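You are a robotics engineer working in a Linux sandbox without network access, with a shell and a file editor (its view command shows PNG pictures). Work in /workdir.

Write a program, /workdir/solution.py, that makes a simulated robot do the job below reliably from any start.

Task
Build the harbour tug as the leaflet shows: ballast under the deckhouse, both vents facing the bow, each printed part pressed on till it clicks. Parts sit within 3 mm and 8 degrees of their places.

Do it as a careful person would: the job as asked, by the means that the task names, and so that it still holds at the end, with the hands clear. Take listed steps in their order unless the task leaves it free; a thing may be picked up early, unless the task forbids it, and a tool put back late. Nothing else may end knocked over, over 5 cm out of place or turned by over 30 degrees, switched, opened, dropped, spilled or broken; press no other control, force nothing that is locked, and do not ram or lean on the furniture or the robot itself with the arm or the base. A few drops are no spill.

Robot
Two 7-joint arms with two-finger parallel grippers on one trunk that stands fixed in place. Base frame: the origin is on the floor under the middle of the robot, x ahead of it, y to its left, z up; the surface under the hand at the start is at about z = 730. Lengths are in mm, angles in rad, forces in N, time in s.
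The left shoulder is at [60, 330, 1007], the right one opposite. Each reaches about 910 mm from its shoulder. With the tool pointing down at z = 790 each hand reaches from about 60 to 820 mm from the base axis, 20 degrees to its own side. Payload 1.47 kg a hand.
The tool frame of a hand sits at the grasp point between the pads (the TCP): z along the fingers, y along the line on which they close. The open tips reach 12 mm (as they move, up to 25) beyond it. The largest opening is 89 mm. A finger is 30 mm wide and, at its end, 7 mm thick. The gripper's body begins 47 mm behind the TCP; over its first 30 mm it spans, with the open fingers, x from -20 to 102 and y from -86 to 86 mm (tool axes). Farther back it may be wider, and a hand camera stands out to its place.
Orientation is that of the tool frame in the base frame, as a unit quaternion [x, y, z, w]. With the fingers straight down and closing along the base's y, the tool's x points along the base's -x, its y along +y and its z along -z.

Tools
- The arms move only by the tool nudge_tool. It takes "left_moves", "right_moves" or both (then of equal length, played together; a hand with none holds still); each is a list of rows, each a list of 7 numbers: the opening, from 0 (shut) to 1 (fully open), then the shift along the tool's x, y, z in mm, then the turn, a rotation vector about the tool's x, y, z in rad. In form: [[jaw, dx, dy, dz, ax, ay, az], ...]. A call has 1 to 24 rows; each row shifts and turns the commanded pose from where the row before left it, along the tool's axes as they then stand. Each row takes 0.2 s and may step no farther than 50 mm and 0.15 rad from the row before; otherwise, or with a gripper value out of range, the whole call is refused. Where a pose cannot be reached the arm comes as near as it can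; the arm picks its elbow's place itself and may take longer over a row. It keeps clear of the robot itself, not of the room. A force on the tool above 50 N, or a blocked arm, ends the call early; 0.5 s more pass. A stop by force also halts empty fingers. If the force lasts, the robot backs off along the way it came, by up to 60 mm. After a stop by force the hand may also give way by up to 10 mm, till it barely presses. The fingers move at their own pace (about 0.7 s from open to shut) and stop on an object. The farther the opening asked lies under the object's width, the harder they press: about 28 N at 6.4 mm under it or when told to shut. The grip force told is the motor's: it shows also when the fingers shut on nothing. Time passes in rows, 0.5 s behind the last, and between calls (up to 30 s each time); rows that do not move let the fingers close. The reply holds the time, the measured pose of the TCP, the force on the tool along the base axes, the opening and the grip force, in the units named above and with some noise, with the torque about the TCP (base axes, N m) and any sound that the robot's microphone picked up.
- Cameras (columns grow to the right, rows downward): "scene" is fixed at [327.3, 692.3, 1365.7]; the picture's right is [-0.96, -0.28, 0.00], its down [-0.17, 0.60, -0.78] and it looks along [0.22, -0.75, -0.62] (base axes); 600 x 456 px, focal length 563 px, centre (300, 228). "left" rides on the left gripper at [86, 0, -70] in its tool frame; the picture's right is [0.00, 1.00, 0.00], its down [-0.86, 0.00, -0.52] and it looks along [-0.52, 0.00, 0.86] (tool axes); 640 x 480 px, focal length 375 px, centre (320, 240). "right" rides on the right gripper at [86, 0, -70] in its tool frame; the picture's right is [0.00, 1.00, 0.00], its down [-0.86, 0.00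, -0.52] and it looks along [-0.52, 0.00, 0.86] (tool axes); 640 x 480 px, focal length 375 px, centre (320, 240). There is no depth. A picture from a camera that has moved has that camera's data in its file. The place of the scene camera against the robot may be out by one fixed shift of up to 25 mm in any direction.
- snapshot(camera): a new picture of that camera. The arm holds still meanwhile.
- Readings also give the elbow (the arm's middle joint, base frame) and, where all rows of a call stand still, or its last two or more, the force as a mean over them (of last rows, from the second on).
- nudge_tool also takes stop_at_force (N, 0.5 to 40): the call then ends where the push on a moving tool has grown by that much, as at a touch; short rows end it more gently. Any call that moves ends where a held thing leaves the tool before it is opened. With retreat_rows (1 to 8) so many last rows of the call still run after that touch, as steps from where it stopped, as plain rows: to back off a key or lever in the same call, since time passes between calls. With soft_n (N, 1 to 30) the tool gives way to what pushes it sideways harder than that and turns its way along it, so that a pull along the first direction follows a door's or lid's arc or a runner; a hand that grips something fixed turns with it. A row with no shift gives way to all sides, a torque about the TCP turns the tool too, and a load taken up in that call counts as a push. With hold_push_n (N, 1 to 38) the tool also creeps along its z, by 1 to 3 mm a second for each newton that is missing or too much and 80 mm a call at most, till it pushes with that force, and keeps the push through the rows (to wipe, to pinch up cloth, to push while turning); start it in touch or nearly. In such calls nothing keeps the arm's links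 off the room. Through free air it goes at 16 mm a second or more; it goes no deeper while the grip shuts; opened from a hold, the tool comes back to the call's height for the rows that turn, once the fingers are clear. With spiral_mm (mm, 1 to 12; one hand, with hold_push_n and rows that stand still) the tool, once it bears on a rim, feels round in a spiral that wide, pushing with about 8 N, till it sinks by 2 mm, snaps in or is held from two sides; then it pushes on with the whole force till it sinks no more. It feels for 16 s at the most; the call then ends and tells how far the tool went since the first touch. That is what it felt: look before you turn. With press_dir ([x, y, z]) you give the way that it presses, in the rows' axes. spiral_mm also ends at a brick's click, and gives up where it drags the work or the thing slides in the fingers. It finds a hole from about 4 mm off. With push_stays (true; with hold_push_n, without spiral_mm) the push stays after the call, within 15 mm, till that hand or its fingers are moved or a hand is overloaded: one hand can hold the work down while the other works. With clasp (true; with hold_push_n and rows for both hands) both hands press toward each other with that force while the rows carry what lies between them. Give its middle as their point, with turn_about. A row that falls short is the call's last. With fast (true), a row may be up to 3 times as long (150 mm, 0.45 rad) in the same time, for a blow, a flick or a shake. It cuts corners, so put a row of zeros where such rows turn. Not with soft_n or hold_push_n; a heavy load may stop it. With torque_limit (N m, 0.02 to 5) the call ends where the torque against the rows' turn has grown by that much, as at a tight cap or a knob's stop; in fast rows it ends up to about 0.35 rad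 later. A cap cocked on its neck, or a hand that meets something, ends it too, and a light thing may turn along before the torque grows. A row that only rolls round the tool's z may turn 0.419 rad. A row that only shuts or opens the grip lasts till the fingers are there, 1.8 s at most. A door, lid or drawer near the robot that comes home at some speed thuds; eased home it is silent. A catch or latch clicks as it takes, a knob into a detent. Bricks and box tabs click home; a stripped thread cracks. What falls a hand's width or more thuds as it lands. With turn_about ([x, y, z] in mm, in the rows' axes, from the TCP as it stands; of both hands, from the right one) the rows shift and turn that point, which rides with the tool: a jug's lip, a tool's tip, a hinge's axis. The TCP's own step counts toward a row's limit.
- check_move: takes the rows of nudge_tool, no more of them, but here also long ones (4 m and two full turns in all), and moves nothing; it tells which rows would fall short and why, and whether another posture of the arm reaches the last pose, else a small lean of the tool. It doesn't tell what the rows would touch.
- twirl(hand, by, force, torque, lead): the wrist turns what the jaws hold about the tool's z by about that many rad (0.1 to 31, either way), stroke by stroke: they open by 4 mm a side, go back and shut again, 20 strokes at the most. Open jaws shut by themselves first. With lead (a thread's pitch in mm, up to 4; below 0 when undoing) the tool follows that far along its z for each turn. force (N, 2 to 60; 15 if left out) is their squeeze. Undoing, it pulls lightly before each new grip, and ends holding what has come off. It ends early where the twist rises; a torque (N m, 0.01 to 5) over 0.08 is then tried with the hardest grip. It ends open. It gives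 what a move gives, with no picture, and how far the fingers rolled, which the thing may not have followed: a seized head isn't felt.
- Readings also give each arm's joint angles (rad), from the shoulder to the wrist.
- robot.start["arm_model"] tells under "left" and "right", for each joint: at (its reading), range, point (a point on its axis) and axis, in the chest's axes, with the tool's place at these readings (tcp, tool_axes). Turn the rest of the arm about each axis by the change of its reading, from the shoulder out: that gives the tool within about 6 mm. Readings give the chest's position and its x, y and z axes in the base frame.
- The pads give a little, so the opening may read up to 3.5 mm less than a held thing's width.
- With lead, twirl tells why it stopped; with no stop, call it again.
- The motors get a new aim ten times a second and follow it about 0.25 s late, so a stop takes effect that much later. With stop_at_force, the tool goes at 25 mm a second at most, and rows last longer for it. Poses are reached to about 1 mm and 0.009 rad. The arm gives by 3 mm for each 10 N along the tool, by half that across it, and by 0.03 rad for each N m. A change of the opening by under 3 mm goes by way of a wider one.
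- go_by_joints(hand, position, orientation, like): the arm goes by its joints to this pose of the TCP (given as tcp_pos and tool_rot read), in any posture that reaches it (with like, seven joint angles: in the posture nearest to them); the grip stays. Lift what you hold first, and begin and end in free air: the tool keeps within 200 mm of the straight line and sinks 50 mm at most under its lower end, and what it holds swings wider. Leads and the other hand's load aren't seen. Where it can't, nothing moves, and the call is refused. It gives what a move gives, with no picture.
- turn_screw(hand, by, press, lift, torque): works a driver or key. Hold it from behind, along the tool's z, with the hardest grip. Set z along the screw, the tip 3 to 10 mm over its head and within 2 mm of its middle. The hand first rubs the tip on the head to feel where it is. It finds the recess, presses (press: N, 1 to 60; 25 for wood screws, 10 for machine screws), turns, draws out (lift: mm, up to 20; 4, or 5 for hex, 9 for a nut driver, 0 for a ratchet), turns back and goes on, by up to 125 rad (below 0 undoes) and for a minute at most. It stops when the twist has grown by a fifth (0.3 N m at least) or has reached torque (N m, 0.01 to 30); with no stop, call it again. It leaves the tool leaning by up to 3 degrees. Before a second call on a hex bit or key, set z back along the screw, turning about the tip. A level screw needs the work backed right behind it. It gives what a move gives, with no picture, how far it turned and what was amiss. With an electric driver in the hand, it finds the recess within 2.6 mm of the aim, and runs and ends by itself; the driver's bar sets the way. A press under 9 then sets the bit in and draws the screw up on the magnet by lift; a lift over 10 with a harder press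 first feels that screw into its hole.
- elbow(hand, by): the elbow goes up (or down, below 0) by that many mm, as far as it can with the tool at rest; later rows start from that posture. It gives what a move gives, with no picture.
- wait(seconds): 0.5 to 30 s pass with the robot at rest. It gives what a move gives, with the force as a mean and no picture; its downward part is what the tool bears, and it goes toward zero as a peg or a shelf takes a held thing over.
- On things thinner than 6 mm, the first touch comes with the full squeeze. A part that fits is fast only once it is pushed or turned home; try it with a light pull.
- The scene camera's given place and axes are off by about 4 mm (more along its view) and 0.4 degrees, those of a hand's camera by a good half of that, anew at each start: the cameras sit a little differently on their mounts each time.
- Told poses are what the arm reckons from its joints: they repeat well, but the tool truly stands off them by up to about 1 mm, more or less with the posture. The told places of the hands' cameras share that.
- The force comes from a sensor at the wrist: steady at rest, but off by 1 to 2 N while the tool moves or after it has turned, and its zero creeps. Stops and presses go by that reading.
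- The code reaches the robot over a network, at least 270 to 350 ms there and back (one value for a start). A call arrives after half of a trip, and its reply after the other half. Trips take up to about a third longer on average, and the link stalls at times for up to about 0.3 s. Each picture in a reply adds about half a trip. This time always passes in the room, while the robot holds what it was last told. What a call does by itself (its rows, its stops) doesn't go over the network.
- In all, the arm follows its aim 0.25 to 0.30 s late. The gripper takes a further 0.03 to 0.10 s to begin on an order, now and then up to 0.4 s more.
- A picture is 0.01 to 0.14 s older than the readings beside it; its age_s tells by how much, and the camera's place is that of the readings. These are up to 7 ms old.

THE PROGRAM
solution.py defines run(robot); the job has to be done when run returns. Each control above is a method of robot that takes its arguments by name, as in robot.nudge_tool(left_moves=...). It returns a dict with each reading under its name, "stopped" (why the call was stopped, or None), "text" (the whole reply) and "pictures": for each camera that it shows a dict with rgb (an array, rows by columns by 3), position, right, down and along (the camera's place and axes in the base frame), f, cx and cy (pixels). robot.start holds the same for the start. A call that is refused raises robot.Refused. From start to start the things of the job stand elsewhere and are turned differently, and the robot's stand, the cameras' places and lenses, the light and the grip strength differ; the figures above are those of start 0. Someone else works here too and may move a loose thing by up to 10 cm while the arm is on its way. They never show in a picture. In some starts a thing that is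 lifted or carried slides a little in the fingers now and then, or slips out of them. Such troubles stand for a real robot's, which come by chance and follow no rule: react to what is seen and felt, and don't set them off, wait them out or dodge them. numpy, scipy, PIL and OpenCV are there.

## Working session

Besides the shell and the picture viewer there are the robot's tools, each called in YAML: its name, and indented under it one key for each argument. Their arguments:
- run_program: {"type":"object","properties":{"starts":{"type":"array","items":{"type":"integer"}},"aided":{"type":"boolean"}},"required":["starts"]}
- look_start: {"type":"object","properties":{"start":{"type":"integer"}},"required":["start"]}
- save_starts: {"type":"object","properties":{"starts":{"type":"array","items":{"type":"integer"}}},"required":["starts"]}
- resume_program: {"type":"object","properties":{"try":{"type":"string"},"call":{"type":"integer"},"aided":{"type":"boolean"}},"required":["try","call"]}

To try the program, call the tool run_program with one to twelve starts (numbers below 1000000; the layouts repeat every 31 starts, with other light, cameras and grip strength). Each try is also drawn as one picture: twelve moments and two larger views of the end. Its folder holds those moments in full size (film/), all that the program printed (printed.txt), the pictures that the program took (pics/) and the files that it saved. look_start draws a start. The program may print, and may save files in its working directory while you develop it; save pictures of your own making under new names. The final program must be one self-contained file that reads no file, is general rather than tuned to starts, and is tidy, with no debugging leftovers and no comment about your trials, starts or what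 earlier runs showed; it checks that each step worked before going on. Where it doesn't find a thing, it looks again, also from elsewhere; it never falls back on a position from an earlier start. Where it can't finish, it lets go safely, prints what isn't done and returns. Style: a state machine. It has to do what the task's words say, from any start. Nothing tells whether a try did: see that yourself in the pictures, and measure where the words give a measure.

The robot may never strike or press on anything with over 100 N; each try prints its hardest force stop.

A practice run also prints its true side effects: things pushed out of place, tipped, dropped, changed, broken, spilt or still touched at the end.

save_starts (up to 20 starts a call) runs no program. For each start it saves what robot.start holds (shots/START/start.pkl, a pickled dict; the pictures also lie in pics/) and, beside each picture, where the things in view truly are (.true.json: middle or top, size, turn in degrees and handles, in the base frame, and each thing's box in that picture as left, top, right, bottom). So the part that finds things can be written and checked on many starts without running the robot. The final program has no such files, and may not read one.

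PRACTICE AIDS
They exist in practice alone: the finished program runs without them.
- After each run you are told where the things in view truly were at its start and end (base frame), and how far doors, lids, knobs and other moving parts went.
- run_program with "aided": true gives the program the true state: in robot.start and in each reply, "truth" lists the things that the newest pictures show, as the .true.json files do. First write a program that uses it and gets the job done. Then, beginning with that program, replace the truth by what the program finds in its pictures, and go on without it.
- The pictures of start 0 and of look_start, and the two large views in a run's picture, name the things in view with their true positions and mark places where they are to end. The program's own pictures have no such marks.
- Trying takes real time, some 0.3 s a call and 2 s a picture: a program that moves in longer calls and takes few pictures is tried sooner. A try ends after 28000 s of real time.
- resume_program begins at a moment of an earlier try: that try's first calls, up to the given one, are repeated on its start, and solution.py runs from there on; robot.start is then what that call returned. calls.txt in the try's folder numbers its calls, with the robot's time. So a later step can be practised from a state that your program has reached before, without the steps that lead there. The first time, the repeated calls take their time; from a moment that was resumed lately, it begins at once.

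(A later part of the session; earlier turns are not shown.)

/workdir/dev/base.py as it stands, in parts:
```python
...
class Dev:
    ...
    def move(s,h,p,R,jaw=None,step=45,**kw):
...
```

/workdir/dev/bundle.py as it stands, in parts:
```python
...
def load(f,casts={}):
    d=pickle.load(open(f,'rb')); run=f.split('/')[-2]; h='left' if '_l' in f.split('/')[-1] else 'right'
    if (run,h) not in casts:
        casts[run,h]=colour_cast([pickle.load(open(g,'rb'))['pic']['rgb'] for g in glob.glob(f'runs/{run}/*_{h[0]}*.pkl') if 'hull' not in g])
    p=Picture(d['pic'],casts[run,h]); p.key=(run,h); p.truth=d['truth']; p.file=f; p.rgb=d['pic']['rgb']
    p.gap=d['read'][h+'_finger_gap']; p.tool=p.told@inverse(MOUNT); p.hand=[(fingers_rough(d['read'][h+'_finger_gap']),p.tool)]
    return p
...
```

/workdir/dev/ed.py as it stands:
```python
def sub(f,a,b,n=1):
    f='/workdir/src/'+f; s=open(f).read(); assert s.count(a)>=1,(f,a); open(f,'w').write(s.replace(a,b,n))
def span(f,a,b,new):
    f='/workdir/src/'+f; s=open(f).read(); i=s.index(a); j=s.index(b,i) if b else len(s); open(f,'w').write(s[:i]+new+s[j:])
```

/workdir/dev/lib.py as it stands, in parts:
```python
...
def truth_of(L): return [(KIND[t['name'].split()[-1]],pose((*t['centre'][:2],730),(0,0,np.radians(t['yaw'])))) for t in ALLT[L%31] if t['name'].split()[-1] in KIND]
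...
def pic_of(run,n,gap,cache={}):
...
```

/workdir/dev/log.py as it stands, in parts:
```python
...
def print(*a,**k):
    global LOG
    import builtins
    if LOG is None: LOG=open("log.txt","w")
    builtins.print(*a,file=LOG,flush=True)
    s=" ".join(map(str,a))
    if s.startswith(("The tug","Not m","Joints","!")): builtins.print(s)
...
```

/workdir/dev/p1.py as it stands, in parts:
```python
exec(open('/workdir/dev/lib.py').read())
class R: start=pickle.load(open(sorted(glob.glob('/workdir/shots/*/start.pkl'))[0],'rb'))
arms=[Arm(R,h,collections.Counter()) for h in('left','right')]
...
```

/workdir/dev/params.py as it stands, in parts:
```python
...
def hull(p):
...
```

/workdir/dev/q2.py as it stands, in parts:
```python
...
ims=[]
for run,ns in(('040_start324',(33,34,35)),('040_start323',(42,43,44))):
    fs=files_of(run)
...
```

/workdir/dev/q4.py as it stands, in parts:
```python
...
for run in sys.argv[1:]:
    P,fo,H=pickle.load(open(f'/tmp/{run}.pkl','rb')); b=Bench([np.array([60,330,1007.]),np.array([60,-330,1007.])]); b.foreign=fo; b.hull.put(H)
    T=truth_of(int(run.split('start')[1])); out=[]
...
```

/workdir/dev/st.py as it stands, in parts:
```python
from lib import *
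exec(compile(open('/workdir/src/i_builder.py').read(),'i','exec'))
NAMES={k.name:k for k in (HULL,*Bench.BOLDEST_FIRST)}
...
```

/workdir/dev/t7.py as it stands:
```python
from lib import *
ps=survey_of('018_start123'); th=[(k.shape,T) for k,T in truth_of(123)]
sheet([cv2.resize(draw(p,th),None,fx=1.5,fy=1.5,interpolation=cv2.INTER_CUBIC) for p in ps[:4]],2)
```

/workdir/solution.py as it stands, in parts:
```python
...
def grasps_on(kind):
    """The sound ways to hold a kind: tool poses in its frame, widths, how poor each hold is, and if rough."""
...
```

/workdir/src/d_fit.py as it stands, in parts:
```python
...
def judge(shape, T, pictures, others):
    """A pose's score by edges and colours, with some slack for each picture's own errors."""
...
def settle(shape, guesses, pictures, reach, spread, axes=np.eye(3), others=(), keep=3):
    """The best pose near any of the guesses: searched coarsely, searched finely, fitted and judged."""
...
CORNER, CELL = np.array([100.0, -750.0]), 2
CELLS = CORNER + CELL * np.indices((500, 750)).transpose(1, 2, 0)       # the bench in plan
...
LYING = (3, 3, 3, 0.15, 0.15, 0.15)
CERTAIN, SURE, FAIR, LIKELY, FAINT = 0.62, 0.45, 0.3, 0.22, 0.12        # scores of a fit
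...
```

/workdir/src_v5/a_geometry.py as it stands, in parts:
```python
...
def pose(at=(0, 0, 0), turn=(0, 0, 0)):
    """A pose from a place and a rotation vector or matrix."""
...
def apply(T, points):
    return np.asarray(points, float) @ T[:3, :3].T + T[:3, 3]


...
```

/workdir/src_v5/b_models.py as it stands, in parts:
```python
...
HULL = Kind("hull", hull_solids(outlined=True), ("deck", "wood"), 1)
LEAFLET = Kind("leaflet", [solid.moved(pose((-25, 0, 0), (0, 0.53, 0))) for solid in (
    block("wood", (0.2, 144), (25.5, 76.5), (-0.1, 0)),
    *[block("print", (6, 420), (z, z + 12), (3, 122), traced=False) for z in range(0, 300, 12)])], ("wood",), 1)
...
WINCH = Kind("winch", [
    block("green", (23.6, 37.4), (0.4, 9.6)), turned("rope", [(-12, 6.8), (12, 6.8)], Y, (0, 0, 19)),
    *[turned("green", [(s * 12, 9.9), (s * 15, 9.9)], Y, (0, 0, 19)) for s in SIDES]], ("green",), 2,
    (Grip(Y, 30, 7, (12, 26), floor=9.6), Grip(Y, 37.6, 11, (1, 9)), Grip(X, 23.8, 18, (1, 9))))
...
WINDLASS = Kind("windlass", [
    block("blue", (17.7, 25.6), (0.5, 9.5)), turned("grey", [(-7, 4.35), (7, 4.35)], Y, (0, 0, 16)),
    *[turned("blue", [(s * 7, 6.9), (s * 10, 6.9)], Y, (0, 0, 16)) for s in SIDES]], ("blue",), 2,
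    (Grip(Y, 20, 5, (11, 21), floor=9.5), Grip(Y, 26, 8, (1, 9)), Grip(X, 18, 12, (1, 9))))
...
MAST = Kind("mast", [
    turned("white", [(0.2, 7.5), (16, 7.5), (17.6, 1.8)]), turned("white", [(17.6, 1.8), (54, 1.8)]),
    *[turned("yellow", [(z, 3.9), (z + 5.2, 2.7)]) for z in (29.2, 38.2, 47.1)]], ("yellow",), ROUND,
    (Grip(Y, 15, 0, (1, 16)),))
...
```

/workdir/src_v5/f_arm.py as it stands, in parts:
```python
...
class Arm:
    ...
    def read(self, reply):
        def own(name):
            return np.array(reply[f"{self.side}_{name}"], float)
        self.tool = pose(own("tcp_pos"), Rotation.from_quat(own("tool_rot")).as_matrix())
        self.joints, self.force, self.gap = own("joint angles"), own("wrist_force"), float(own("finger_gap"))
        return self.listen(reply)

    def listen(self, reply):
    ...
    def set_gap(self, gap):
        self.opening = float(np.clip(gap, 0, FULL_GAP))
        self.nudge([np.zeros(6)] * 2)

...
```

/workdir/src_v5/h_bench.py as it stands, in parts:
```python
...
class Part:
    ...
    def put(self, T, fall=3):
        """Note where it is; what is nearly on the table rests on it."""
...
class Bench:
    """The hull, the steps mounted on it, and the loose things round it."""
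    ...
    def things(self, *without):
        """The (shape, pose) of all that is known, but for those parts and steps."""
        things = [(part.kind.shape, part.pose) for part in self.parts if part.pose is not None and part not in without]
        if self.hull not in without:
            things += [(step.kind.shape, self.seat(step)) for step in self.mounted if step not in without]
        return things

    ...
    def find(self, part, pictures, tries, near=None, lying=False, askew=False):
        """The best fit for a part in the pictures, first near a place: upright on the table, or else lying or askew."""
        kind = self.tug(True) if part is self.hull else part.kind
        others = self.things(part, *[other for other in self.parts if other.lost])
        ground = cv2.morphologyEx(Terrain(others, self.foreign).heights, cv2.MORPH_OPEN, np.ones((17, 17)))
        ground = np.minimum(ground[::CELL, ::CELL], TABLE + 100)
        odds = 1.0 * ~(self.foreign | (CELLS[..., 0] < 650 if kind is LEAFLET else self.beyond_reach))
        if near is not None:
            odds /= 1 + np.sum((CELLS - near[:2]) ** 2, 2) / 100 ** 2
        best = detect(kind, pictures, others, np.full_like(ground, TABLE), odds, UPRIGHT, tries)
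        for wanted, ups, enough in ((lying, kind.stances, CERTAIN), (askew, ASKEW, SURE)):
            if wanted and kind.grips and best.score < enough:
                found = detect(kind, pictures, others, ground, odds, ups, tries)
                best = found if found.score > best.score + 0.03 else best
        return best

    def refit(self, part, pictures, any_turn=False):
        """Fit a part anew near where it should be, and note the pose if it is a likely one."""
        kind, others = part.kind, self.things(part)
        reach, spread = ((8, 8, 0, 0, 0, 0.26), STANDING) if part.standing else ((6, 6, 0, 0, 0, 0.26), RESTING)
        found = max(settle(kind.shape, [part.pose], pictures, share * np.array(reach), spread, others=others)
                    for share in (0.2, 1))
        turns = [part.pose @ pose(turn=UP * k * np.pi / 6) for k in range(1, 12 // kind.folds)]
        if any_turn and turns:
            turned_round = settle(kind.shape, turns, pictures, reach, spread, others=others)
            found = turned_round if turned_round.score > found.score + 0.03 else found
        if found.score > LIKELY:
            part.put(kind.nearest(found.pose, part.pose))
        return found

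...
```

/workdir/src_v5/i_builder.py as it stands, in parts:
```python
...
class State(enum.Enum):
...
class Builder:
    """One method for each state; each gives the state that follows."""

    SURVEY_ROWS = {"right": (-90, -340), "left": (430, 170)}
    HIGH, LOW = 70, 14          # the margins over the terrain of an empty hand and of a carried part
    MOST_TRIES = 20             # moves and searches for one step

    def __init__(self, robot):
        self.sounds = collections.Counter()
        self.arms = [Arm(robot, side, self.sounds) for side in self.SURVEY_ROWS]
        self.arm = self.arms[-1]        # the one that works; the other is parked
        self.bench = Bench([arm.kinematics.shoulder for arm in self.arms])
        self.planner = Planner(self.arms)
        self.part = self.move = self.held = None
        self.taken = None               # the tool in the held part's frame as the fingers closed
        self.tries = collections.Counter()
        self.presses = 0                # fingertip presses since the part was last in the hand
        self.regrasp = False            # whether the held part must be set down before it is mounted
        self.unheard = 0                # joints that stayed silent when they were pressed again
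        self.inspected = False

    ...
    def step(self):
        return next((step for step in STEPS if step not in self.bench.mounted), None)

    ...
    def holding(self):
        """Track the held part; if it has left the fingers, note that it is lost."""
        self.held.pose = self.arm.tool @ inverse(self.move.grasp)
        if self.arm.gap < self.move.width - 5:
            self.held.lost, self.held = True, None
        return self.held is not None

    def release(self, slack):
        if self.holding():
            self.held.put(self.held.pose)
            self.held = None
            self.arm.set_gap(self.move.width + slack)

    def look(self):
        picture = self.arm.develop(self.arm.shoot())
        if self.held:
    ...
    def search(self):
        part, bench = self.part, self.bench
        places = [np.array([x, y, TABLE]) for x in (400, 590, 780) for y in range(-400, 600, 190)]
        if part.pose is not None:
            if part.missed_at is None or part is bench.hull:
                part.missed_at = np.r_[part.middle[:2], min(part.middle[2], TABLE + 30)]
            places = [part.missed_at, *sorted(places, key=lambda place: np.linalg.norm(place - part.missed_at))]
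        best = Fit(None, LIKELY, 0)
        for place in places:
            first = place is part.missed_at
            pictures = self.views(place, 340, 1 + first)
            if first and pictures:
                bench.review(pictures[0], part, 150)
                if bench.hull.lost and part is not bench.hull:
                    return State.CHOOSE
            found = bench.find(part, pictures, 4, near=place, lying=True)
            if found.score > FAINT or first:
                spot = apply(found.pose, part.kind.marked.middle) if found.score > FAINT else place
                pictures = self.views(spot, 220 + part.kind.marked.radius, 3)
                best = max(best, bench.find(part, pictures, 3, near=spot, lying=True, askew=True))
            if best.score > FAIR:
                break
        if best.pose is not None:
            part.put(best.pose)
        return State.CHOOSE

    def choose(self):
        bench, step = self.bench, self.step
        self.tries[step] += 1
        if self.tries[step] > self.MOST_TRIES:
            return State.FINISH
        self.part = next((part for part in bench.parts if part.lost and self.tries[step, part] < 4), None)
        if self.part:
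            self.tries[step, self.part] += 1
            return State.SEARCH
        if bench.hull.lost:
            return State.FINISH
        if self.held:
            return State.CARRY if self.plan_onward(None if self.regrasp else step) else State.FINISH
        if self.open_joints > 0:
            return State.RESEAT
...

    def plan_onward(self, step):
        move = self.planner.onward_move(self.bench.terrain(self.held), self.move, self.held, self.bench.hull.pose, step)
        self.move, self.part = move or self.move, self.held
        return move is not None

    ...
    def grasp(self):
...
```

View /workdir/dev/m.png

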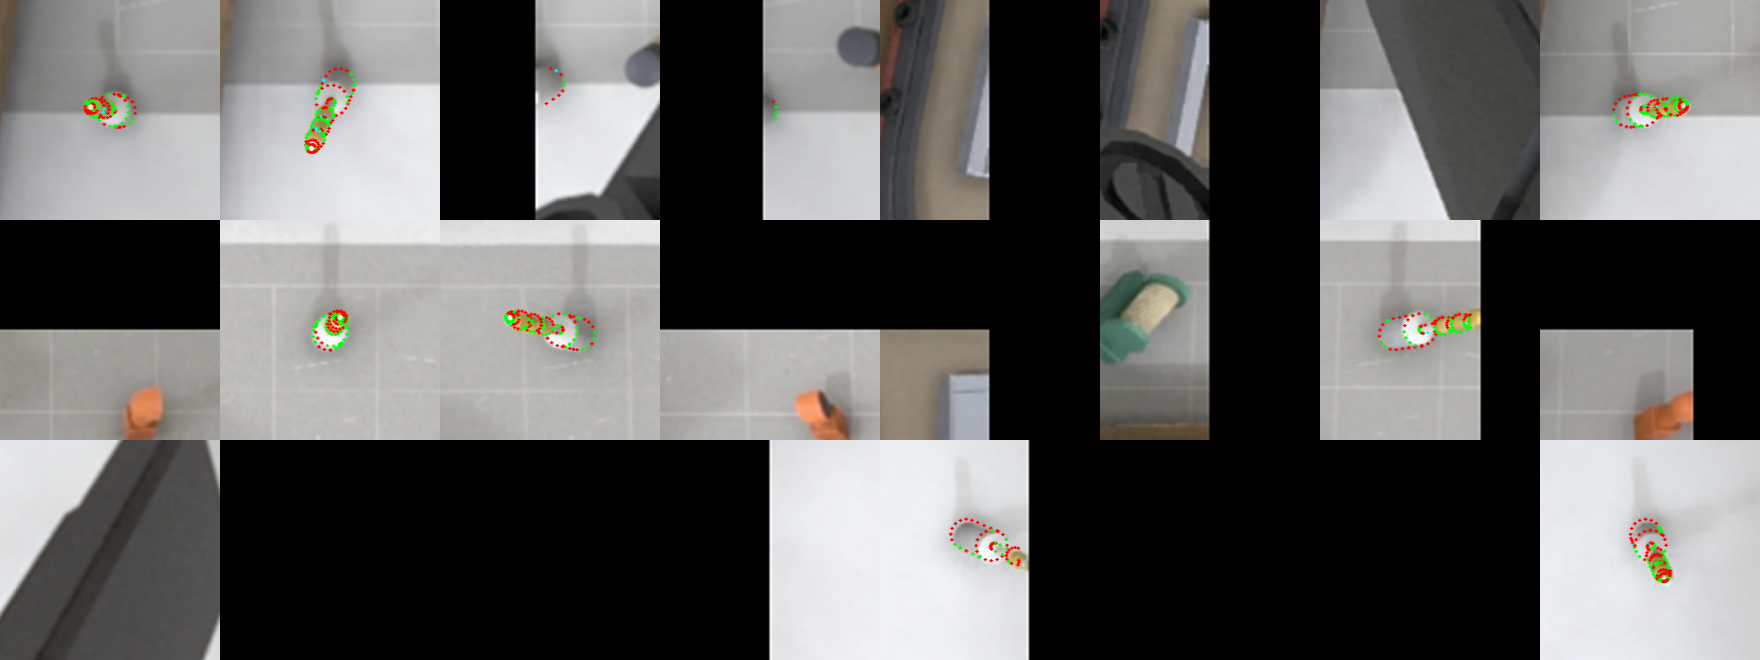

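```bash
cd /workdir; diff -r src_v5 src
```

```text
diff -r src_v5/d_fit.py src/d_fit.py
217c217
<             framed = max(view.inside(view.project(apply(found.pose, shape.corners))).mean() for view in views)
---
>             framed = max(view.inside(view.project(apply(found.pose, kind.marked.corners))).mean() for view in views)
218a219,220
>             if kind is LEAFLET:     # its white paper could pass for the bench
>                 found.score = min(found.score, judge(kind.marked, found.pose, views, others).score)
```

```bash
cd /workdir/dev; cat > e2.py <<'E'
from ed import *
sub('h_bench.py','''        odds = 1.0 * ~(self.foreign | (CELLS[..., 0] < 650 if kind is LEAFLET else self.beyond_reach))
''','''        inland = CELL * cv2.distanceTransform(np.uint8(~self.foreign), cv2.DIST_L2, 3)
        odds = np.minimum(inland / 40, 1) ** 2 * ~(CELLS[..., 0] < 650 if kind is LEAFLET else self.beyond_reach)
''')
sub('h_bench.py','''    def refit(self, part, pictures, any_turn=False):
''','''    def confirm(self, part, T, pictures):
        """The fit in other pictures of a part that was seen in that pose."""
        return settle(part.kind.shape, [T], pictures, (5, 5, 4, 0.1, 0.1, 0.2), LYING, others=self.things(part))

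    def refit(self, part, pictures, any_turn=False):
''')
sub('i_builder.py','''                best = max(best, bench.find(part, pictures, 3, near=spot, lying=True, askew=True))
            if best.score > FAIR:
                break
        if best.pose is not None:
            part.put(best.pose)
''','''                best = max(best, bench.find(part, pictures, 3, near=spot, lying=True, askew=True))
                if found.score > SURE and part.kind.grips:
                    best = max(best, bench.confirm(part, found.pose, pictures))
            if best.score > FAIR or self.arm.time > self.MOST_TIME:
                break
        if best.pose is None:
            self.vain[part] += 1
        else:
            part.put(best.pose)
''')
sub('i_builder.py','''        if self.tries[step] > self.MOST_TRIES:
            return State.FINISH
        self.part = next((part for part in bench.parts if part.lost and self.tries[step, part] < 4), None)
''','''        if self.tries[step] > self.MOST_TRIES or self.arm.time > self.MOST_TIME:
            return State.FINISH
        self.part = next(filter(self.worth_seeking, bench.parts), None)
''')
sub('i_builder.py','''    def plan_onward(self, step):
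''','''    def worth_seeking(self, part):
        """A lost thing is sought all over the bench once, and once more when it is needed."""
        needed = part is self.bench.hull or self.step is not None and part.kind is self.step.kind
        return part.lost and self.tries[self.step, part] < 4 and self.vain[part] <= needed

    def plan_onward(self, step):
''')
sub('i_builder.py','''    MOST_TRIES = 20             # moves and searches for one step
''','''    MOST_TRIES = 20             # moves and searches for one step
    MOST_TIME = 2400            # after so many seconds nothing more is begun
''')
sub('i_builder.py','''        self.tries = collections.Counter()
''','''        self.tries = collections.Counter()
        self.vain = collections.Counter()       # for each thing, the searches that did not find it
''')
sub('i_builder.py','''    def release(self, slack):
        if self.holding():
            self.held.put(self.held.pose)
            self.held = None
            self.arm.set_gap(self.move.width + slack)
''','''    def release(self, slack):
        """Let go; of a part whose foot is a little wider than the hold, so far that the foot cannot be caught."""
        if self.holding():
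            girth = np.ptp(self.held.kind.shape.corners @ self.move.grasp[:3, 1]) - 0.5
            self.held.put(self.held.pose)
            self.held = None
            self.arm.set_gap(slack + (girth if 3 < girth - self.move.width < 10 else self.move.width))
''')
sub('f_arm.py','''        self.joints, self.force, self.gap = own("joint angles"), own("wrist_force"), float(own("finger_gap"))
''','''        self.joints, self.force, self.gap = own("joint angles"), own("wrist_force"), float(own("finger_gap"))
        self.time = float(reply["time"])
''')
E
python e2.py; cat > q5.py <<'E'
from lib import *
print(pickle.load(open(glob.glob('/workdir/shots/*/start.pkl')[0],'rb'))['time'])
for run,st,sets in(('040_start323',None,((45,46),(47,48,49),(62,63),(64,65,66))),('040_start324',None,((36,37),(38,39,40)))):
    kind=WINDLASS if '323' in run else WINCH
    P,fo,H=pickle.load(open(f'/tmp/{run}.pkl','rb')); b=Bench([np.array([60,330,1007.]),np.array([60,-330,1007.])]); b.foreign=fo; b.hull.put(H)
    part=[p for p in b.parts if p.kind is kind][0]
    for a,c in zip(sets[::2],sets[1::2]):
        f=b.find(part,[pic_of(run,n,88.8) for n in a],4,near=np.array([730,0,730.]) if '323' in run else np.array([809,285,730.]),lying=True)
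        pics=[pic_of(run,n,88.8) for n in c]
        g=b.confirm(part,f.pose,pics); print(run,f.score,f.pose[2,:3],apply(f.pose,kind.shape.middle),'->',g.score,g.pose[2,:3],apply(g.pose,kind.shape.middle),[round(judge(kind.shape,g.pose,[p],[]).score,2) for p in pics],flush=True)
E
cat > q6.py <<'E'
from lib import *
for run in ('040_start312','040_start324','034_start222','018_start123','033_start191'):
    P,fo,H=pickle.load(open(f'/tmp/{run}.pkl','rb')); b=Bench([np.array([60,330,1007.]),np.array([60,-330,1007.])]); b.foreign=fo
    T=truth_of(int(run.split('start')[1])); out=[]
    for part in b.parts:
        if part.kind in (HULL,LEAFLET,MAST):
            f=b.find(part,P,10); part.put(f.pose); out.append('%s %.2f %s'%(part.kind.name,f.score,f.pose[:2,3].round()))
        else:
            k,t=[(k,t) for k,t in T if k is part.kind][sum(p.kind is part.kind and not p.lost for p in b.parts)]; part.put(t)
    print(run,*out,[t[:2,3] for k,t in T if k is MAST],flush=True)
E
(OMP_NUM_THREADS=1 python q5.py > /tmp/a0 2>&1 & OMP_NUM_THREADS=1 python q6.py > /tmp/a1 2>&1; wait); cat /tmp/a0 /tmp/a1
```

```text
0.0
040_start323 0.5656645115792599 [ 1.   -0.03  0.  ] [729.     4.75 739.18] -> 0.18984792205899192 [ 1.    0.03 -0.07] [730.27   3.48 741.5 ] [np.float64(0.16), np.float64(0.25), np.float64(0.11)]
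040_start323 0.5844395809222778 [ 1.   -0.03 -0.  ] [733.76  -1.81 738.99] -> 0.24821333866218598 [1.   0.03 0.01] [734.43  -2.56 739.11] [np.float64(0.15), np.float64(0.24), np.float64(0.3)]
040_start324 0.5743888525908838 [-0.   -0.98 -0.2 ] [809.46 284.42 748.51] -> 0.3990395456086192 [-0.06 -0.98 -0.17] [810.93 286.17 756.98] [np.float64(0.39), np.float64(0.32), np.float64(0.42)]
040_start312 hull 0.56 [566. 109.] leaflet 0.44 [867. -59.] mast 0.46 [538.  -1.] [array([537.,  -1.])]
040_start324 hull 0.48 [603. 168.] leaflet 0.45 [843.  70.] mast 0.59 [376. 108.] [array([378., 109.])]
034_start222 hull 0.51 [688. 132.] leaflet 0.43 [891. -32.] mast 0.44 [ 790. -125.] [array([ 791., -126.])]
018_start123 hull 0.38 [601. -57.] leaflet 0.42 [ 896. -129.] mast 0.42 [ 550. -319.] [array([ 550., -320.])]
033_start191 hull 0.44 [687. 132.] leaflet 0.40 [891. -32.] mast 0.50 [ 791. -125.] [array([ 791., -126.])]
```

```bash
cd /workdir/dev; cat > e3.py <<'E'
from ed import *
span('h_bench.py','    def confirm(','    def refit(self','')
sub('i_builder.py','''                if found.score > SURE and part.kind.grips:
                    best = max(best, bench.confirm(part, found.pose, pictures))
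''','')
E
python e3.py; cd ..; dev/mk.sh src/[a-i]_*.py; python - <<'E'
import solution as s, numpy as np
for k in (s.WINCH,s.WINDLASS,s.BOLLARD,s.DECKHOUSE,s.VENT,s.RAFT,s.MAST,s.FUNNEL,s.ROOF):
    g,w,_,_=s.grasps_on(k); print(k.name,{(float(b),round(float(np.ptp(k.shape.corners@a[:3,1])-.5),1)) for a,b in zip(g,w)})
E
python -m pyflakes solution.py 2>&1 | head; head -30 solution.py; rm -rf src_v6; cp -r src src_v6
```

```text
winch {(30.0, 36.9), (37.6, 36.9), (23.8, 23.1)}
windlass {(18.0, 17.2), (20.0, 25.1), (26.0, 25.1)}
bollard {(14.0, 13.2), (33.0, 32.9), (34.0, 32.9)}
deckhouse {(24.0, 109.3), (52.0, 51.4)}
vent {(12.0, 12.3), (13.0, 12.2), (13.0, 12.3)}
raft {(16.0, 15.6), (38.0, 37.5)}
mast {(15.0, 14.4)}
funnel {(17.0, 16.6)}
roof {(42.0, 40.8), (46.0, 44.7)}
python3.13: No module named pyflakes
import collections
import contextlib
import enum
import functools
import itertools
import re
from dataclasses import dataclass

import cv2
import numpy as np
from scipy.spatial import ConvexHull
from scipy.spatial.transform import Rotation

# ----------------------------------------------------------------------------
# Poses (4 x 4 matrices; mm and rad)
# ----------------------------------------------------------------------------

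UP = np.array([0.0, 0.0, 1.0])


def pose(at=(0, 0, 0), turn=(0, 0, 0)):
    """A pose from a place and a rotation vector or matrix."""
    turn = np.asarray(turn, float)
    T = np.eye(4)
    T[:3, :3] = turn if turn.ndim == 2 else cv2.Rodrigues(turn)[0]
    T[:3, 3] = at
    return T


def inverse(T):
```

run_program:
  starts: [350,351,354,355,359,361,362,364,365,367,369,371]

```text
start 350: the program ran to its end; ended at 1249 s after 747 calls; force stops 0; side effects: none; picture: runs/041_start350/film.png
truly, at the start (base frame, mm): tug hull middle [477.0, -59.0, 757.0], turned -178.0 degrees; ballast block middle [595.0, 279.0, 739.0], turned 71.0 degrees; deckhouse middle [718.0, 371.0, 747.0], turned -91.0 degrees; towing winch middle [480.0, 262.0, 744.0], turned 55.0 degrees; towing bollard middle [701.0, 252.0, 743.0], turned -119.0 degrees; life raft middle [687.0, -100.0, 742.0], turned 106.0 degrees; anchor windlass middle [763.0, -208.0, 741.0], turned -135.0 degrees; tug funnel middle [847.0, -297.0, 750.0], turned -125.0 degrees; tug funnel middle [790.0, -353.0, 750.0], turned -36.0 degrees; cowl vent middle [663.0, 87.0, 744.0], turned 24.0 degrees; cowl vent middle [698.0, -226.0, 744.0], turned -113.0 degrees; wheelhouse middle [567.0, 93.0, 744.0], turned 138.0 degrees; wheelhouse roof middle [584.0, -292.0, 739.0], turned 179.0 degrees; lamp mast middle [485.0, -205.0, 757.0], turned 132.0 degrees; corner post middle [586.0, -469.0, 766.0], turned 82.0 degrees
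truly, at the end (base frame, mm): tug hull middle [477.0, -59.0, 757.0], turned -178.0 degrees; deckhouse middle [457.0, -60.0, 789.0], turned -178.0 degrees; towing winch middle [539.0, -57.0, 787.0], turned -178.0 degrees; towing bollard middle [573.0, -56.0, 785.0], turned 2.0 degrees; life raft middle [604.0, -55.0, 784.0], turned 2.0 degrees; anchor windlass middle [375.0, -62.0, 784.0], turned -178.0 degrees; tug funnel middle [498.0, -45.0, 818.0], turned -172.0 degrees; tug funnel middle [499.0, -73.0, 818.0], turned 138.0 degrees; cowl vent middle [466.0, -44.0, 812.0], turned -178.0 degrees; cowl vent middle [467.0, -76.0, 812.0], turned -177.0 degrees; wheelhouse middle [425.0, -61.0, 813.0], turned -178.0 degrees; wheelhouse roof middle [425.0, -61.0, 831.0], turned -178.0 degrees; lamp mast middle [425.0, -61.0, 859.0], turned -102.0 degrees; corner post middle [580.0, -655.0, 766.0], turned -82.0 degrees; corner post middle [586.0, -593.0, 766.0], turned 10.0 degrees; corner post middle [580.0, -531.0, 766.0], turned -96.0 degrees
The tug is built.

start 351: the program ran to its end; ended at 1413 s after 909 calls; force stops 0; side effects: none; picture: runs/041_start351/film.png
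truly, at the start (base frame, mm): tug hull middle [622.0, 80.0, 757.0], turned -90.0 degrees; ballast block middle [507.0, 7.0, 739.0], turned 91.0 degrees; deckhouse middle [481.0, 130.0, 747.0], turned -143.0 degrees; towing winch middle [677.0, 374.0, 744.0], turned 101.0 degrees; towing bollard middle [697.0, 315.0, 743.0], turned 64.0 degrees; life raft middle [772.0, 54.0, 742.0], turned -29.0 degrees; anchor windlass middle [774.0, -110.0, 741.0], turned 176.0 degrees; tug funnel middle [561.0, -144.0, 750.0], turned 59.0 degrees; tug funnel middle [472.0, -58.0, 750.0], turned 141.0 degrees; cowl vent middle [577.0, 317.0, 744.0], turned -150.0 degrees; cowl vent middle [701.0, -305.0, 744.0], turned 8.0 degrees; wheelhouse middle [437.0, -193.0, 744.0], turned -1.0 degrees; wheelhouse roof middle [554.0, -297.0, 739.0], turned 170.0 degrees; lamp mast middle [626.0, -138.0, 757.0], turned 58.0 degrees; corner post middle [536.0, -469.0, 766.0], turned 82.0 degrees
truly, at the end (base frame, mm): tug hull middle [621.0, 81.0, 757.0], turned -90.0 degrees; deckhouse middle [621.0, 61.0, 789.0], turned -90.0 degrees; towing winch middle [621.0, 143.0, 787.0], turned -90.0 degrees; towing bollard middle [621.0, 177.0, 785.0], turned -90.0 degrees; life raft middle [620.0, 208.0, 784.0], turned 90.0 degrees; anchor windlass middle [622.0, -21.0, 784.0], turned 90.0 degrees; tug funnel middle [607.0, 101.0, 818.0], turned -134.0 degrees; tug funnel middle [635.0, 102.0, 818.0], turned 45.0 degrees; cowl vent middle [637.0, 70.0, 812.0], turned -90.0 degrees; cowl vent middle [605.0, 69.0, 812.0], turned -91.0 degrees; wheelhouse middle [621.0, 29.0, 813.0], turned -90.0 degrees; wheelhouse roof middle [621.0, 29.0, 831.0], turned -90.0 degrees; lamp mast middle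 [621.0, 29.0, 859.0], turned -114.0 degrees; corner post middle [536.0, -469.0, 766.0], turned 82.0 degrees
The tug is built.

start 354: the program ran to its end; ended at 939 s after 587 calls; force stops 0; side effects: none; picture: runs/041_start354/film.png
truly, at the start (base frame, mm): tug hull middle [631.0, 197.0, 757.0], turned -79.0 degrees; ballast block middle [760.0, 479.0, 739.0], turned 124.0 degrees; deckhouse middle [634.0, 488.0, 747.0], turned -103.0 degrees; towing winch middle [488.0, 167.0, 744.0], turned 62.0 degrees; towing bollard middle [702.0, 399.0, 743.0], turned -105.0 degrees; life raft middle [388.0, 306.0, 742.0], turned 150.0 degrees; anchor windlass middle [760.0, 183.0, 741.0], turned 107.0 degrees; tug funnel middle [631.0, -25.0, 750.0], turned 98.0 degrees; tug funnel middle [768.0, -40.0, 750.0], turned 68.0 degrees; cowl vent middle [667.0, -129.0, 744.0], turned -169.0 degrees; cowl vent middle [772.0, 84.0, 744.0], turned 155.0 degrees; wheelhouse middle [461.0, 306.0, 744.0], turned -81.0 degrees; wheelhouse roof middle [565.0, -63.0, 739.0], turned 25.0 degrees; lamp mast middle [494.0, 245.0, 757.0], turned -144.0 degrees; corner post middle [536.0, -319.0, 766.0], turned 82.0 degrees; corner post middle [530.0, -381.0, 766.0], turned -96.0 degrees
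truly, at the end (base frame, mm): tug hull middle [630.0, 197.0, 757.0], turned -79.0 degrees; deckhouse middle [634.0, 177.0, 789.0], turned -79.0 degrees; towing winch middle [618.0, 258.0, 787.0], turned -79.0 degrees; towing bollard middle [612.0, 291.0, 785.0], turned 101.0 degrees; life raft middle [606.0, 321.0, 784.0], turned -79.0 degrees; anchor windlass middle [650.0, 97.0, 784.0], turned 101.0 degrees; tug funnel middle [640.0, 220.0, 818.0], turned -11.0 degrees; tug funnel middle [613.0, 215.0, 818.0], turned 88.0 degrees; cowl vent middle [648.0, 189.0, 812.0], turned -78.0 degrees; cowl vent middle [617.0, 183.0, 812.0], turned -79.0 degrees; wheelhouse middle [640.0, 146.0, 813.0], turned 101.0 degrees; wheelhouse roof middle [640.0, 146.0, 831.0], turned -79.0 degrees; lamp mast middle [640.0, 146.0, 859.0], turned -115.0 degrees
The tug is built.

start 355: the program ran to its end; ended at 1095 s after 686 calls; force stops 0; side effects: none; picture: runs/041_start355/film.png
truly, at the start (base frame, mm): tug hull middle [603.0, 169.0, 757.0], turned -89.0 degrees; ballast block middle [459.0, 236.0, 739.0], turned 114.0 degrees; deckhouse middle [751.0, 271.0, 747.0], turned -63.0 degrees; towing winch middle [751.0, 72.0, 744.0], turned -144.0 degrees; towing bollard middle [753.0, 569.0, 743.0], turned 55.0 degrees; life raft middle [693.0, 468.0, 742.0], turned -57.0 degrees; anchor windlass middle [588.0, -47.0, 741.0], turned -128.0 degrees; tug funnel middle [765.0, 6.0, 750.0], turned -162.0 degrees; tug funnel middle [741.0, -184.0, 750.0], turned 176.0 degrees; cowl vent middle [673.0, -129.0, 744.0], turned 6.0 degrees; cowl vent middle [695.0, 123.0, 744.0], turned -172.0 degrees; wheelhouse middle [476.0, 92.0, 744.0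], turned -172.0 degrees; wheelhouse roof middle [564.0, -127.0, 739.0], turned -12.0 degrees; lamp mast middle [378.0, 109.0, 757.0], turned -67.0 degrees; corner post middle [536.0, -319.0, 766.0], turned 82.0 degrees; corner post middle [530.0, -381.0, 766.0], turned -96.0 degrees
truly, at the end (base frame, mm): tug hull middle [603.0, 169.0, 757.0], turned -89.0 degrees; deckhouse middle [603.0, 149.0, 789.0], turned -89.0 degrees; towing winch middle [601.0, 231.0, 787.0], turned 91.0 degrees; towing bollard middle [600.0, 265.0, 785.0], turned 92.0 degrees; life raft middle [600.0, 296.0, 784.0], turned -88.0 degrees; anchor windlass middle [605.0, 67.0, 784.0], turned 91.0 degrees; tug funnel middle [588.0, 190.0, 818.0], turned -167.0 degrees; tug funnel middle [616.0, 190.0, 818.0], turned -68.0 degrees; cowl vent middle [587.0, 158.0, 812.0], turned -89.0 degrees; cowl vent middle [619.0, 158.0, 812.0], turned -88.0 degrees; wheelhouse middle [604.0, 117.0, 813.0], turned -89.0 degrees; wheelhouse roof middle [604.0, 117.0, 831.0], turned -89.0 degrees; lamp mast middle [604.0, 117.0, 859.0], turned -175.0 degrees; corner post middle [530.0, -505.0, 766.0], turned -82.0 degrees; corner post middle [536.0, -443.0, 766.0], turned 10.0 degrees
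The tug is built.

start 359: the program ran to its end; ended at 887 s after 560 calls; force stops 0; side effects: none; picture: runs/041_start359/film.png
truly, at the start (base frame, mm): tug hull middle [509.0, 47.0, 757.0], turned 160.0 degrees; ballast block middle [455.0, 249.0, 739.0], turned -39.0 degrees; deckhouse middle [858.0, 342.0, 747.0], turned 114.0 degrees; towing winch middle [749.0, 81.0, 744.0], turned 165.0 degrees; towing bollard middle [632.0, 346.0, 743.0], turned 158.0 degrees; life raft middle [610.0, 294.0, 742.0], turned -127.0 degrees; anchor windlass middle [531.0, -226.0, 741.0], turned -9.0 degrees; tug funnel middle [759.0, -100.0, 750.0], turned 38.0 degrees; tug funnel middle [512.0, -105.0, 750.0], turned -6.0 degrees; cowl vent middle [480.0, 194.0, 744.0], turned -123.0 degrees; cowl vent middle [709.0, -68.0, 744.0], turned 128.0 degrees; wheelhouse middle [466.0, -192.0, 744.0], turned 109.0 degrees; wheelhouse roof middle [541.0, -162.0, 739.0], turned 17.0 degrees; lamp mast middle [599.0, -182.0, 757.0], turned -76.0 degrees; corner post middle [536.0, -519.0, 766.0], turned 82.0 degrees; harbour tug leaflet middle [919.0, -10.0, 863.0], turned -90.0 degrees
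truly, at the end (base frame, mm): tug hull middle [509.0, 47.0, 757.0], turned 160.0 degrees; deckhouse middle [490.0, 54.0, 789.0], turned 160.0 degrees; towing winch middle [567.0, 25.0, 787.0], turned 160.0 degrees; towing bollard middle [599.0, 13.0, 785.0], turned 160.0 degrees; life raft middle [628.0, 3.0, 784.0], turned 160.0 degrees; anchor windlass middle [413.0, 83.0, 784.0], turned 160.0 degrees; tug funnel middle [533.0, 53.0, 818.0], turned 114.0 degrees; tug funnel middle [524.0, 27.0, 818.0], turned -141.0 degrees; cowl vent middle [493.0, 36.0, 812.0], turned 160.0 degrees; cowl vent middle [504.0, 66.0, 812.0], turned 160.0 degrees; wheelhouse middle [460.0, 65.0, 813.0], turned 160.0 degrees; wheelhouse roof middle [460.0, 65.0, 831.0], turned -20.0 degrees; lamp mast middle [460.0, 65.0, 859.0], turned 96.0 degrees; clouded film middle [575.0, 580.0, 740.0], turned 0.0 degrees
The tug is built.

start 361: the program ran to its end; ended at 1259 s after 777 calls; force stops 0; side effects: none; picture: runs/041_start361/film.png
truly, at the start (base frame, mm): tug hull middle [573.0, -84.0, 757.0], turned 178.0 degrees; ballast block middle [616.0, 223.0, 739.0], turned 65.0 degrees; deckhouse middle [720.0, 231.0, 747.0], turned -149.0 degrees; towing winch middle [567.0, 44.0, 744.0], turned -155.0 degrees; towing bollard middle [598.0, 122.0, 743.0], turned 155.0 degrees; life raft middle [862.0, 263.0, 742.0], turned 142.0 degrees; anchor windlass middle [679.0, -308.0, 741.0], turned 133.0 degrees; tug funnel middle [635.0, -229.0, 750.0], turned -110.0 degrees; tug funnel middle [649.0, -189.0, 750.0], turned -164.0 degrees; cowl vent middle [656.0, 75.0, 744.0], turned 50.0 degrees; cowl vent middle [764.0, -350.0, 744.0], turned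 163.0 degrees; wheelhouse middle [515.0, -335.0, 744.0], turned 156.0 degrees; wheelhouse roof middle [707.0, -243.0, 739.0], turned 127.0 degrees; lamp mast middle [549.0, -265.0, 757.0], turned 171.0 degrees
truly, at the end (base frame, mm): tug hull middle [573.0, -84.0, 757.0], turned 178.0 degrees; deckhouse middle [553.0, -83.0, 789.0], turned 178.0 degrees; towing winch middle [635.0, -86.0, 787.0], turned 178.0 degrees; towing bollard middle [669.0, -88.0, 785.0], turned 177.0 degrees; life raft middle [700.0, -89.0, 784.0], turned 178.0 degrees; anchor windlass middle [471.0, -80.0, 784.0], turned 178.0 degrees; tug funnel middle [593.0, -99.0, 818.0], turned 6.0 degrees; tug funnel middle [595.0, -71.0, 818.0], turned 31.0 degrees; cowl vent middle [561.0, -99.0, 812.0], turned 178.0 degrees; cowl vent middle [563.0, -67.0, 812.0], turned 177.0 degrees; wheelhouse middle [521.0, -82.0, 813.0], turned 178.0 degrees; wheelhouse roof middle [521.0, -82.0, 831.0], turned 177.0 degrees; lamp mast middle [521.0, -82.0, 859.0], turned 70.0 degrees; corner post middle [580.0, -581.0, 766.0], turned -96.0 degrees; corner post middle [586.0, -643.0, 766.0], turned 10.0 degrees; corner post middle [586.0, -519.0, 766.0], turned 82.0 degrees
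The tug is built.

start 362: the program ran to its end; ended at 966 s after 621 calls; force stops 0; side effects: none; picture: runs/041_start362/film.png
truly, at the start (base frame, mm): tug hull middle [644.0, 137.0, 757.0], turned -86.0 degrees; ballast block middle [467.0, 130.0, 739.0], turned 105.0 degrees; deckhouse middle [740.0, 393.0, 747.0], turned -146.0 degrees; towing winch middle [748.0, 179.0, 744.0], turned 4.0 degrees; towing bollard middle [534.0, 199.0, 743.0], turned -52.0 degrees; life raft middle [483.0, 423.0, 742.0], turned -51.0 degrees; anchor windlass middle [579.0, -193.0, 741.0], turned -105.0 degrees; tug funnel middle [619.0, -211.0, 750.0], turned 170.0 degrees; tug funnel middle [786.0, -18.0, 750.0], turned 98.0 degrees; cowl vent middle [642.0, -74.0, 744.0], turned -116.0 degrees; cowl vent middle [651.0, -304.0, 744.0], turned -92.0 degrees; wheelhouse middle [720.0, -149.0, 744.0], turned 135.0 degrees; wheelhouse roof middle [477.0, -54.0, 739.0], turned -178.0 degrees; lamp mast middle [774.0, 132.0, 757.0], turned 157.0 degrees; corner post middle [536.0, -419.0, 766.0], turned 82.0 degrees; corner post middle [530.0, -481.0, 766.0], turned -96.0 degrees
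truly, at the end (base frame, mm): tug hull middle [644.0, 137.0, 757.0], turned -86.0 degrees; deckhouse middle [645.0, 117.0, 789.0], turned -86.0 degrees; towing winch middle [640.0, 199.0, 787.0], turned 94.0 degrees; towing bollard middle [638.0, 233.0, 785.0], turned 94.0 degrees; life raft middle [636.0, 264.0, 784.0], turned -87.0 degrees; anchor windlass middle [650.0, 35.0, 784.0], turned 94.0 degrees; tug funnel middle [657.0, 159.0, 818.0], turned 115.0 degrees; tug funnel middle [629.0, 157.0, 818.0], turned 96.0 degrees; cowl vent middle [661.0, 127.0, 812.0], turned -85.0 degrees; cowl vent middle [629.0, 125.0, 812.0], turned -86.0 degrees; wheelhouse middle [647.0, 85.0, 813.0], turned -86.0 degrees; wheelhouse roof middle [647.0, 85.0, 831.0], turned -86.0 degrees; lamp mast middle [647.0, 85.0, 859.0], turned 52.0 degrees; corner post middle [530.0, -605.0, 766.0], turned -82.0 degrees; corner post middle [536.0, -543.0, 766.0], turned 10.0 degrees; corner post middle [530.0, -481.0, 766.0], turned -96.0 degrees
The tug is built.

start 364: the program ran to its end; ended at 1051 s after 674 calls; force stops 0; side effects: none; picture: runs/041_start364/film.png
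truly, at the start (base frame, mm): tug hull middle [510.0, 200.0, 757.0], turned -5.0 degrees; ballast block middle [461.0, 355.0, 739.0], turned 52.0 degrees; deckhouse middle [655.0, 435.0, 747.0], turned -36.0 degrees; towing winch middle [683.0, 347.0, 744.0], turned 114.0 degrees; towing bollard middle [742.0, 156.0, 743.0], turned 142.0 degrees; life raft middle [539.0, 6.0, 742.0], turned -118.0 degrees; anchor windlass middle [449.0, 4.0, 741.0], turned -54.0 degrees; tug funnel middle [664.0, 20.0, 750.0], turned 127.0 degrees; tug funnel middle [358.0, -190.0, 750.0], turned 64.0 degrees; cowl vent middle [722.0, -247.0, 744.0], turned -9.0 degrees; cowl vent middle [537.0, 71.0, 744.0], turned -157.0 degrees; wheelhouse middle [709.0, -57.0, 744.0], turned 160.0 degrees; wheelhouse roof middle [531.0, -151.0, 739.0], turned 105.0 degrees; lamp mast middle [484.0, -41.0, 757.0], turned -112.0 degrees; corner post middle [536.0, -419.0, 766.0], turned 82.0 degrees; corner post middle [530.0, -481.0, 766.0], turned -96.0 degrees
truly, at the end (base frame, mm): tug hull middle [510.0, 200.0, 757.0], turned -5.0 degrees; deckhouse middle [530.0, 198.0, 789.0], turned -5.0 degrees; towing winch middle [448.0, 205.0, 787.0], turned 175.0 degrees; towing bollard middle [414.0, 207.0, 785.0], turned 176.0 degrees; life raft middle [383.0, 210.0, 784.0], turned 176.0 degrees; anchor windlass middle [612.0, 191.0, 784.0], turned -4.0 degrees; tug funnel middle [488.0, 188.0, 818.0], turned -169.0 degrees; tug funnel middle [490.0, 215.0, 818.0], turned -170.0 degrees; cowl vent middle [519.0, 183.0, 812.0], turned -5.0 degrees; cowl vent middle [522.0, 215.0, 812.0], turned -4.0 degrees; wheelhouse middle [562.0, 195.0, 813.0], turned 175.0 degrees; wheelhouse roof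 middle [562.0, 195.0, 831.0], turned -5.0 degrees; lamp mast middle [562.0, 195.0, 859.0], turned 10.0 degrees; corner post middle [530.0, -605.0, 766.0], turned -82.0 degrees; corner post middle [536.0, -543.0, 766.0], turned 10.0 degrees; corner post middle [530.0, -481.0, 766.0], turned -96.0 degrees
The tug is built.

start 365: the program ran to its end; ended at 916 s after 573 calls; force stops 0; side effects: none; picture: runs/041_start365/film.png
truly, at the start (base frame, mm): tug hull middle [559.0, 42.0, 757.0], turned 3.0 degrees; ballast block middle [788.0, 225.0, 739.0], turned 51.0 degrees; deckhouse middle [563.0, 290.0, 747.0], turned -46.0 degrees; towing winch middle [709.0, 225.0, 744.0], turned -10.0 degrees; towing bollard middle [697.0, 149.0, 743.0], turned -111.0 degrees; life raft middle [651.0, 177.0, 742.0], turned 175.0 degrees; anchor windlass middle [714.0, -209.0, 741.0], turned 12.0 degrees; tug funnel middle [839.0, -299.0, 750.0], turned 140.0 degrees; tug funnel middle [574.0, -175.0, 750.0], turned -154.0 degrees; cowl vent middle [676.0, -195.0, 744.0], turned 49.0 degrees; cowl vent middle [566.0, -275.0, 744.0], turned 135.0 degrees; wheelhouse middle [494.0, -295.0, 744.0], turned 0.0 degrees; wheelhouse roof middle [665.0, -123.0, 739.0], turned 164.0 degrees; lamp mast middle [643.0, -292.0, 757.0], turned 101.0 degrees; corner post middle [580.0, -631.0, 766.0], turned -96.0 degrees; corner post middle [586.0, -569.0, 766.0], turned 82.0 degrees
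truly, at the end (base frame, mm): tug hull middle [559.0, 43.0, 757.0], turned 3.0 degrees; deckhouse middle [579.0, 44.0, 789.0], turned 3.0 degrees; towing winch middle [497.0, 39.0, 787.0], turned 3.0 degrees; towing bollard middle [463.0, 37.0, 785.0], turned 3.0 degrees; life raft middle [433.0, 36.0, 784.0], turned -177.0 degrees; anchor windlass middle [661.0, 48.0, 784.0], turned 3.0 degrees; tug funnel middle [539.0, 27.0, 818.0], turned -107.0 degrees; tug funnel middle [538.0, 55.0, 818.0], turned -40.0 degrees; cowl vent middle [569.0, 59.0, 812.0], turned 3.0 degrees; cowl vent middle [571.0, 27.0, 812.0], turned 3.0 degrees; wheelhouse middle [611.0, 45.0, 813.0], turned 3.0 degrees; wheelhouse roof middle [611.0, 45.0, 831.0], turned 4.0 degrees; lamp mast middle [611.0, 45.0, 859.0], turned -96.0 degrees
The tug is built.

start 367: the program ran to its end; ended at 964 s after 583 calls; force stops 0; side effects: none; picture: runs/041_start367/film.png
truly, at the start (base frame, mm): tug hull middle [615.0, 40.0, 757.0], turned -90.0 degrees; ballast block middle [720.0, 115.0, 739.0], turned 132.0 degrees; deckhouse middle [441.0, 334.0, 747.0], turned -60.0 degrees; towing winch middle [639.0, 297.0, 744.0], turned -130.0 degrees; towing bollard middle [629.0, 364.0, 743.0], turned -99.0 degrees; life raft middle [743.0, 199.0, 742.0], turned 151.0 degrees; anchor windlass middle [744.0, -198.0, 741.0], turned -52.0 degrees; tug funnel middle [451.0, 13.0, 750.0], turned 107.0 degrees; tug funnel middle [713.0, -137.0, 750.0], turned -24.0 degrees; cowl vent middle [481.0, 138.0, 744.0], turned 140.0 degrees; cowl vent middle [458.0, -227.0, 744.0], turned -70.0 degrees; wheelhouse middle [609.0, -196.0, 744.0], turned 175.0 degrees; wheelhouse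 roof middle [430.0, 87.0, 739.0], turned -179.0 degrees; lamp mast middle [597.0, -300.0, 757.0], turned 137.0 degrees
truly, at the end (base frame, mm): tug hull middle [615.0, 40.0, 757.0], turned -90.0 degrees; deckhouse middle [615.0, 20.0, 789.0], turned -90.0 degrees; towing winch middle [615.0, 102.0, 787.0], turned 90.0 degrees; towing bollard middle [615.0, 136.0, 785.0], turned 90.0 degrees; life raft middle [614.0, 167.0, 784.0], turned 91.0 degrees; anchor windlass middle [615.0, -62.0, 784.0], turned -90.0 degrees; tug funnel middle [629.0, 61.0, 818.0], turned 5.0 degrees; tug funnel middle [601.0, 61.0, 818.0], turned 81.0 degrees; cowl vent middle [599.0, 29.0, 812.0], turned -90.0 degrees; cowl vent middle [631.0, 29.0, 812.0], turned -90.0 degrees; wheelhouse middle [615.0, -12.0, 813.0], turned -91.0 degrees; wheelhouse roof middle [615.0, -12.0, 831.0], turned -91.0 degrees; lamp mast middle [615.0, -12.0, 859.0], turned 7.0 degrees; corner post middle [536.0, -469.0, 766.0], turned 82.0 degrees; clouded film middle [575.0, 630.0, 740.0], turned 0.0 degrees
The tug is built.

start 369: the program ran to its end; ended at 2459 s after 1024 calls; force stops 0; side effects: none; picture: runs/041_start369/film.png
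truly, at the start (base frame, mm): tug hull middle [608.0, 44.0, 757.0], turned -93.0 degrees; ballast block middle [489.0, 228.0, 739.0], turned 76.0 degrees; deckhouse middle [490.0, 350.0, 747.0], turned 133.0 degrees; towing winch middle [612.0, 363.0, 744.0], turned -112.0 degrees; towing bollard middle [703.0, 1.0, 743.0], turned -167.0 degrees; life raft middle [620.0, 278.0, 742.0], turned -37.0 degrees; anchor windlass middle [479.0, -130.0, 741.0], turned 151.0 degrees; tug funnel middle [646.0, -372.0, 750.0], turned 4.0 degrees; tug funnel middle [470.0, -17.0, 750.0], turned -101.0 degrees; cowl vent middle [669.0, 398.0, 744.0], turned 100.0 degrees; cowl vent middle [753.0, 32.0, 744.0], turned 4.0 degrees; wheelhouse middle [841.0, -234.0, 744.0], turned 150.0 degrees; wheelhouse roof middle [738.0, -344.0, 739.0], turned 34.0 degrees; lamp mast middle [652.0, -309.0, 757.0], turned 104.0 degrees; corner post middle [536.0, -469.0, 766.0], turned 82.0 degrees
truly, at the end (base frame, mm): tug hull middle [608.0, 44.0, 757.0], turned -93.0 degrees; deckhouse middle [607.0, 24.0, 789.0], turned -93.0 degrees; towing winch middle [611.0, 106.0, 787.0], turned 87.0 degrees; towing bollard middle [614.0, 131.0, 783.0], turned -93.0 degrees; life raft middle [614.0, 171.0, 784.0], turned 87.0 degrees; anchor windlass middle [479.0, -130.0, 741.0], turned 151.0 degrees; tug funnel middle [646.0, -372.0, 750.0], turned 4.0 degrees; tug funnel middle [470.0, -17.0, 750.0], turned -101.0 degrees; cowl vent middle [669.0, 398.0, 744.0], turned 100.0 degrees; cowl vent middle [753.0, 32.0, 744.0], turned 4.0 degrees; wheelhouse middle [841.0, -234.0, 744.0], turned 150.0 degrees; wheelhouse roof middle [738.0, -344.0, 739.0], turned 34.0 degrees; lamp mast middle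 [652.0, -309.0, 757.0], turned 104.0 degrees; corner post middle [530.0, -655.0, 766.0], turned -82.0 degrees; corner post middle [536.0, -593.0, 766.0], turned 10.0 degrees; corner post middle [530.0, -531.0, 766.0], turned -96.0 degrees
Not mounted: bollard, windlass, funnel, funnel, vent, vent, wheelhouse, roof, mast

start 371: the program ran to its end; ended at 951 s after 587 calls; force stops 0; side effects: none; picture: runs/041_start371/film.png
truly, at the start (base frame, mm): tug hull middle [599.0, -57.0, 757.0], turned 91.0 degrees; ballast block middle [600.0, 315.0, 739.0], turned -143.0 degrees; deckhouse middle [670.0, 201.0, 747.0], turned 22.0 degrees; towing winch middle [534.0, 240.0, 744.0], turned 154.0 degrees; towing bollard middle [730.0, 347.0, 743.0], turned -148.0 degrees; life raft middle [825.0, -46.0, 742.0], turned -2.0 degrees; anchor windlass middle [723.0, -343.0, 741.0], turned -130.0 degrees; tug funnel middle [391.0, -47.0, 750.0], turned -117.0 degrees; tug funnel middle [777.0, -328.0, 750.0], turned 25.0 degrees; cowl vent middle [725.0, -202.0, 744.0], turned 71.0 degrees; cowl vent middle [717.0, 58.0, 744.0], turned -149.0 degrees; wheelhouse middle [808.0, -391.0, 744.0], turned 132.0 degrees; wheelhouse roof middle [440.0, -196.0, 739.0], turned 155.0 degrees; lamp mast middle [550.0, -320.0, 757.0], turned 106.0 degrees; corner post middle [586.0, -519.0, 766.0], turned 82.0 degrees; corner post middle [580.0, -581.0, 766.0], turned -96.0 degrees
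truly, at the end (base frame, mm): tug hull middle [599.0, -57.0, 757.0], turned 91.0 degrees; deckhouse middle [599.0, -37.0, 789.0], turned 91.0 degrees; towing winch middle [600.0, -119.0, 787.0], turned 91.0 degrees; towing bollard middle [601.0, -153.0, 785.0], turned 91.0 degrees; life raft middle [602.0, -184.0, 784.0], turned -89.0 degrees; anchor windlass middle [597.0, 45.0, 784.0], turned 91.0 degrees; tug funnel middle [586.0, -78.0, 818.0], turned 37.0 degrees; tug funnel middle [614.0, -78.0, 818.0], turned 156.0 degrees; cowl vent middle [583.0, -46.0, 812.0], turned 92.0 degrees; cowl vent middle [615.0, -46.0, 812.0], turned 90.0 degrees; wheelhouse middle [598.0, -5.0, 813.0], turned 91.0 degrees; wheelhouse roof middle [598.0, -5.0, 831.0], turned 92.0 degrees; lamp mast middle [598.0, -5.0, 859.0], turned -139.0 degrees; corner post middle [580.0, -581.0, 766.0], turned -96.0 degrees; corner post middle [586.0, -643.0, 766.0], turned 10.0 degrees; corner post middle [586.0, -519.0, 766.0], turned 82.0 degrees
The tug is built.
```

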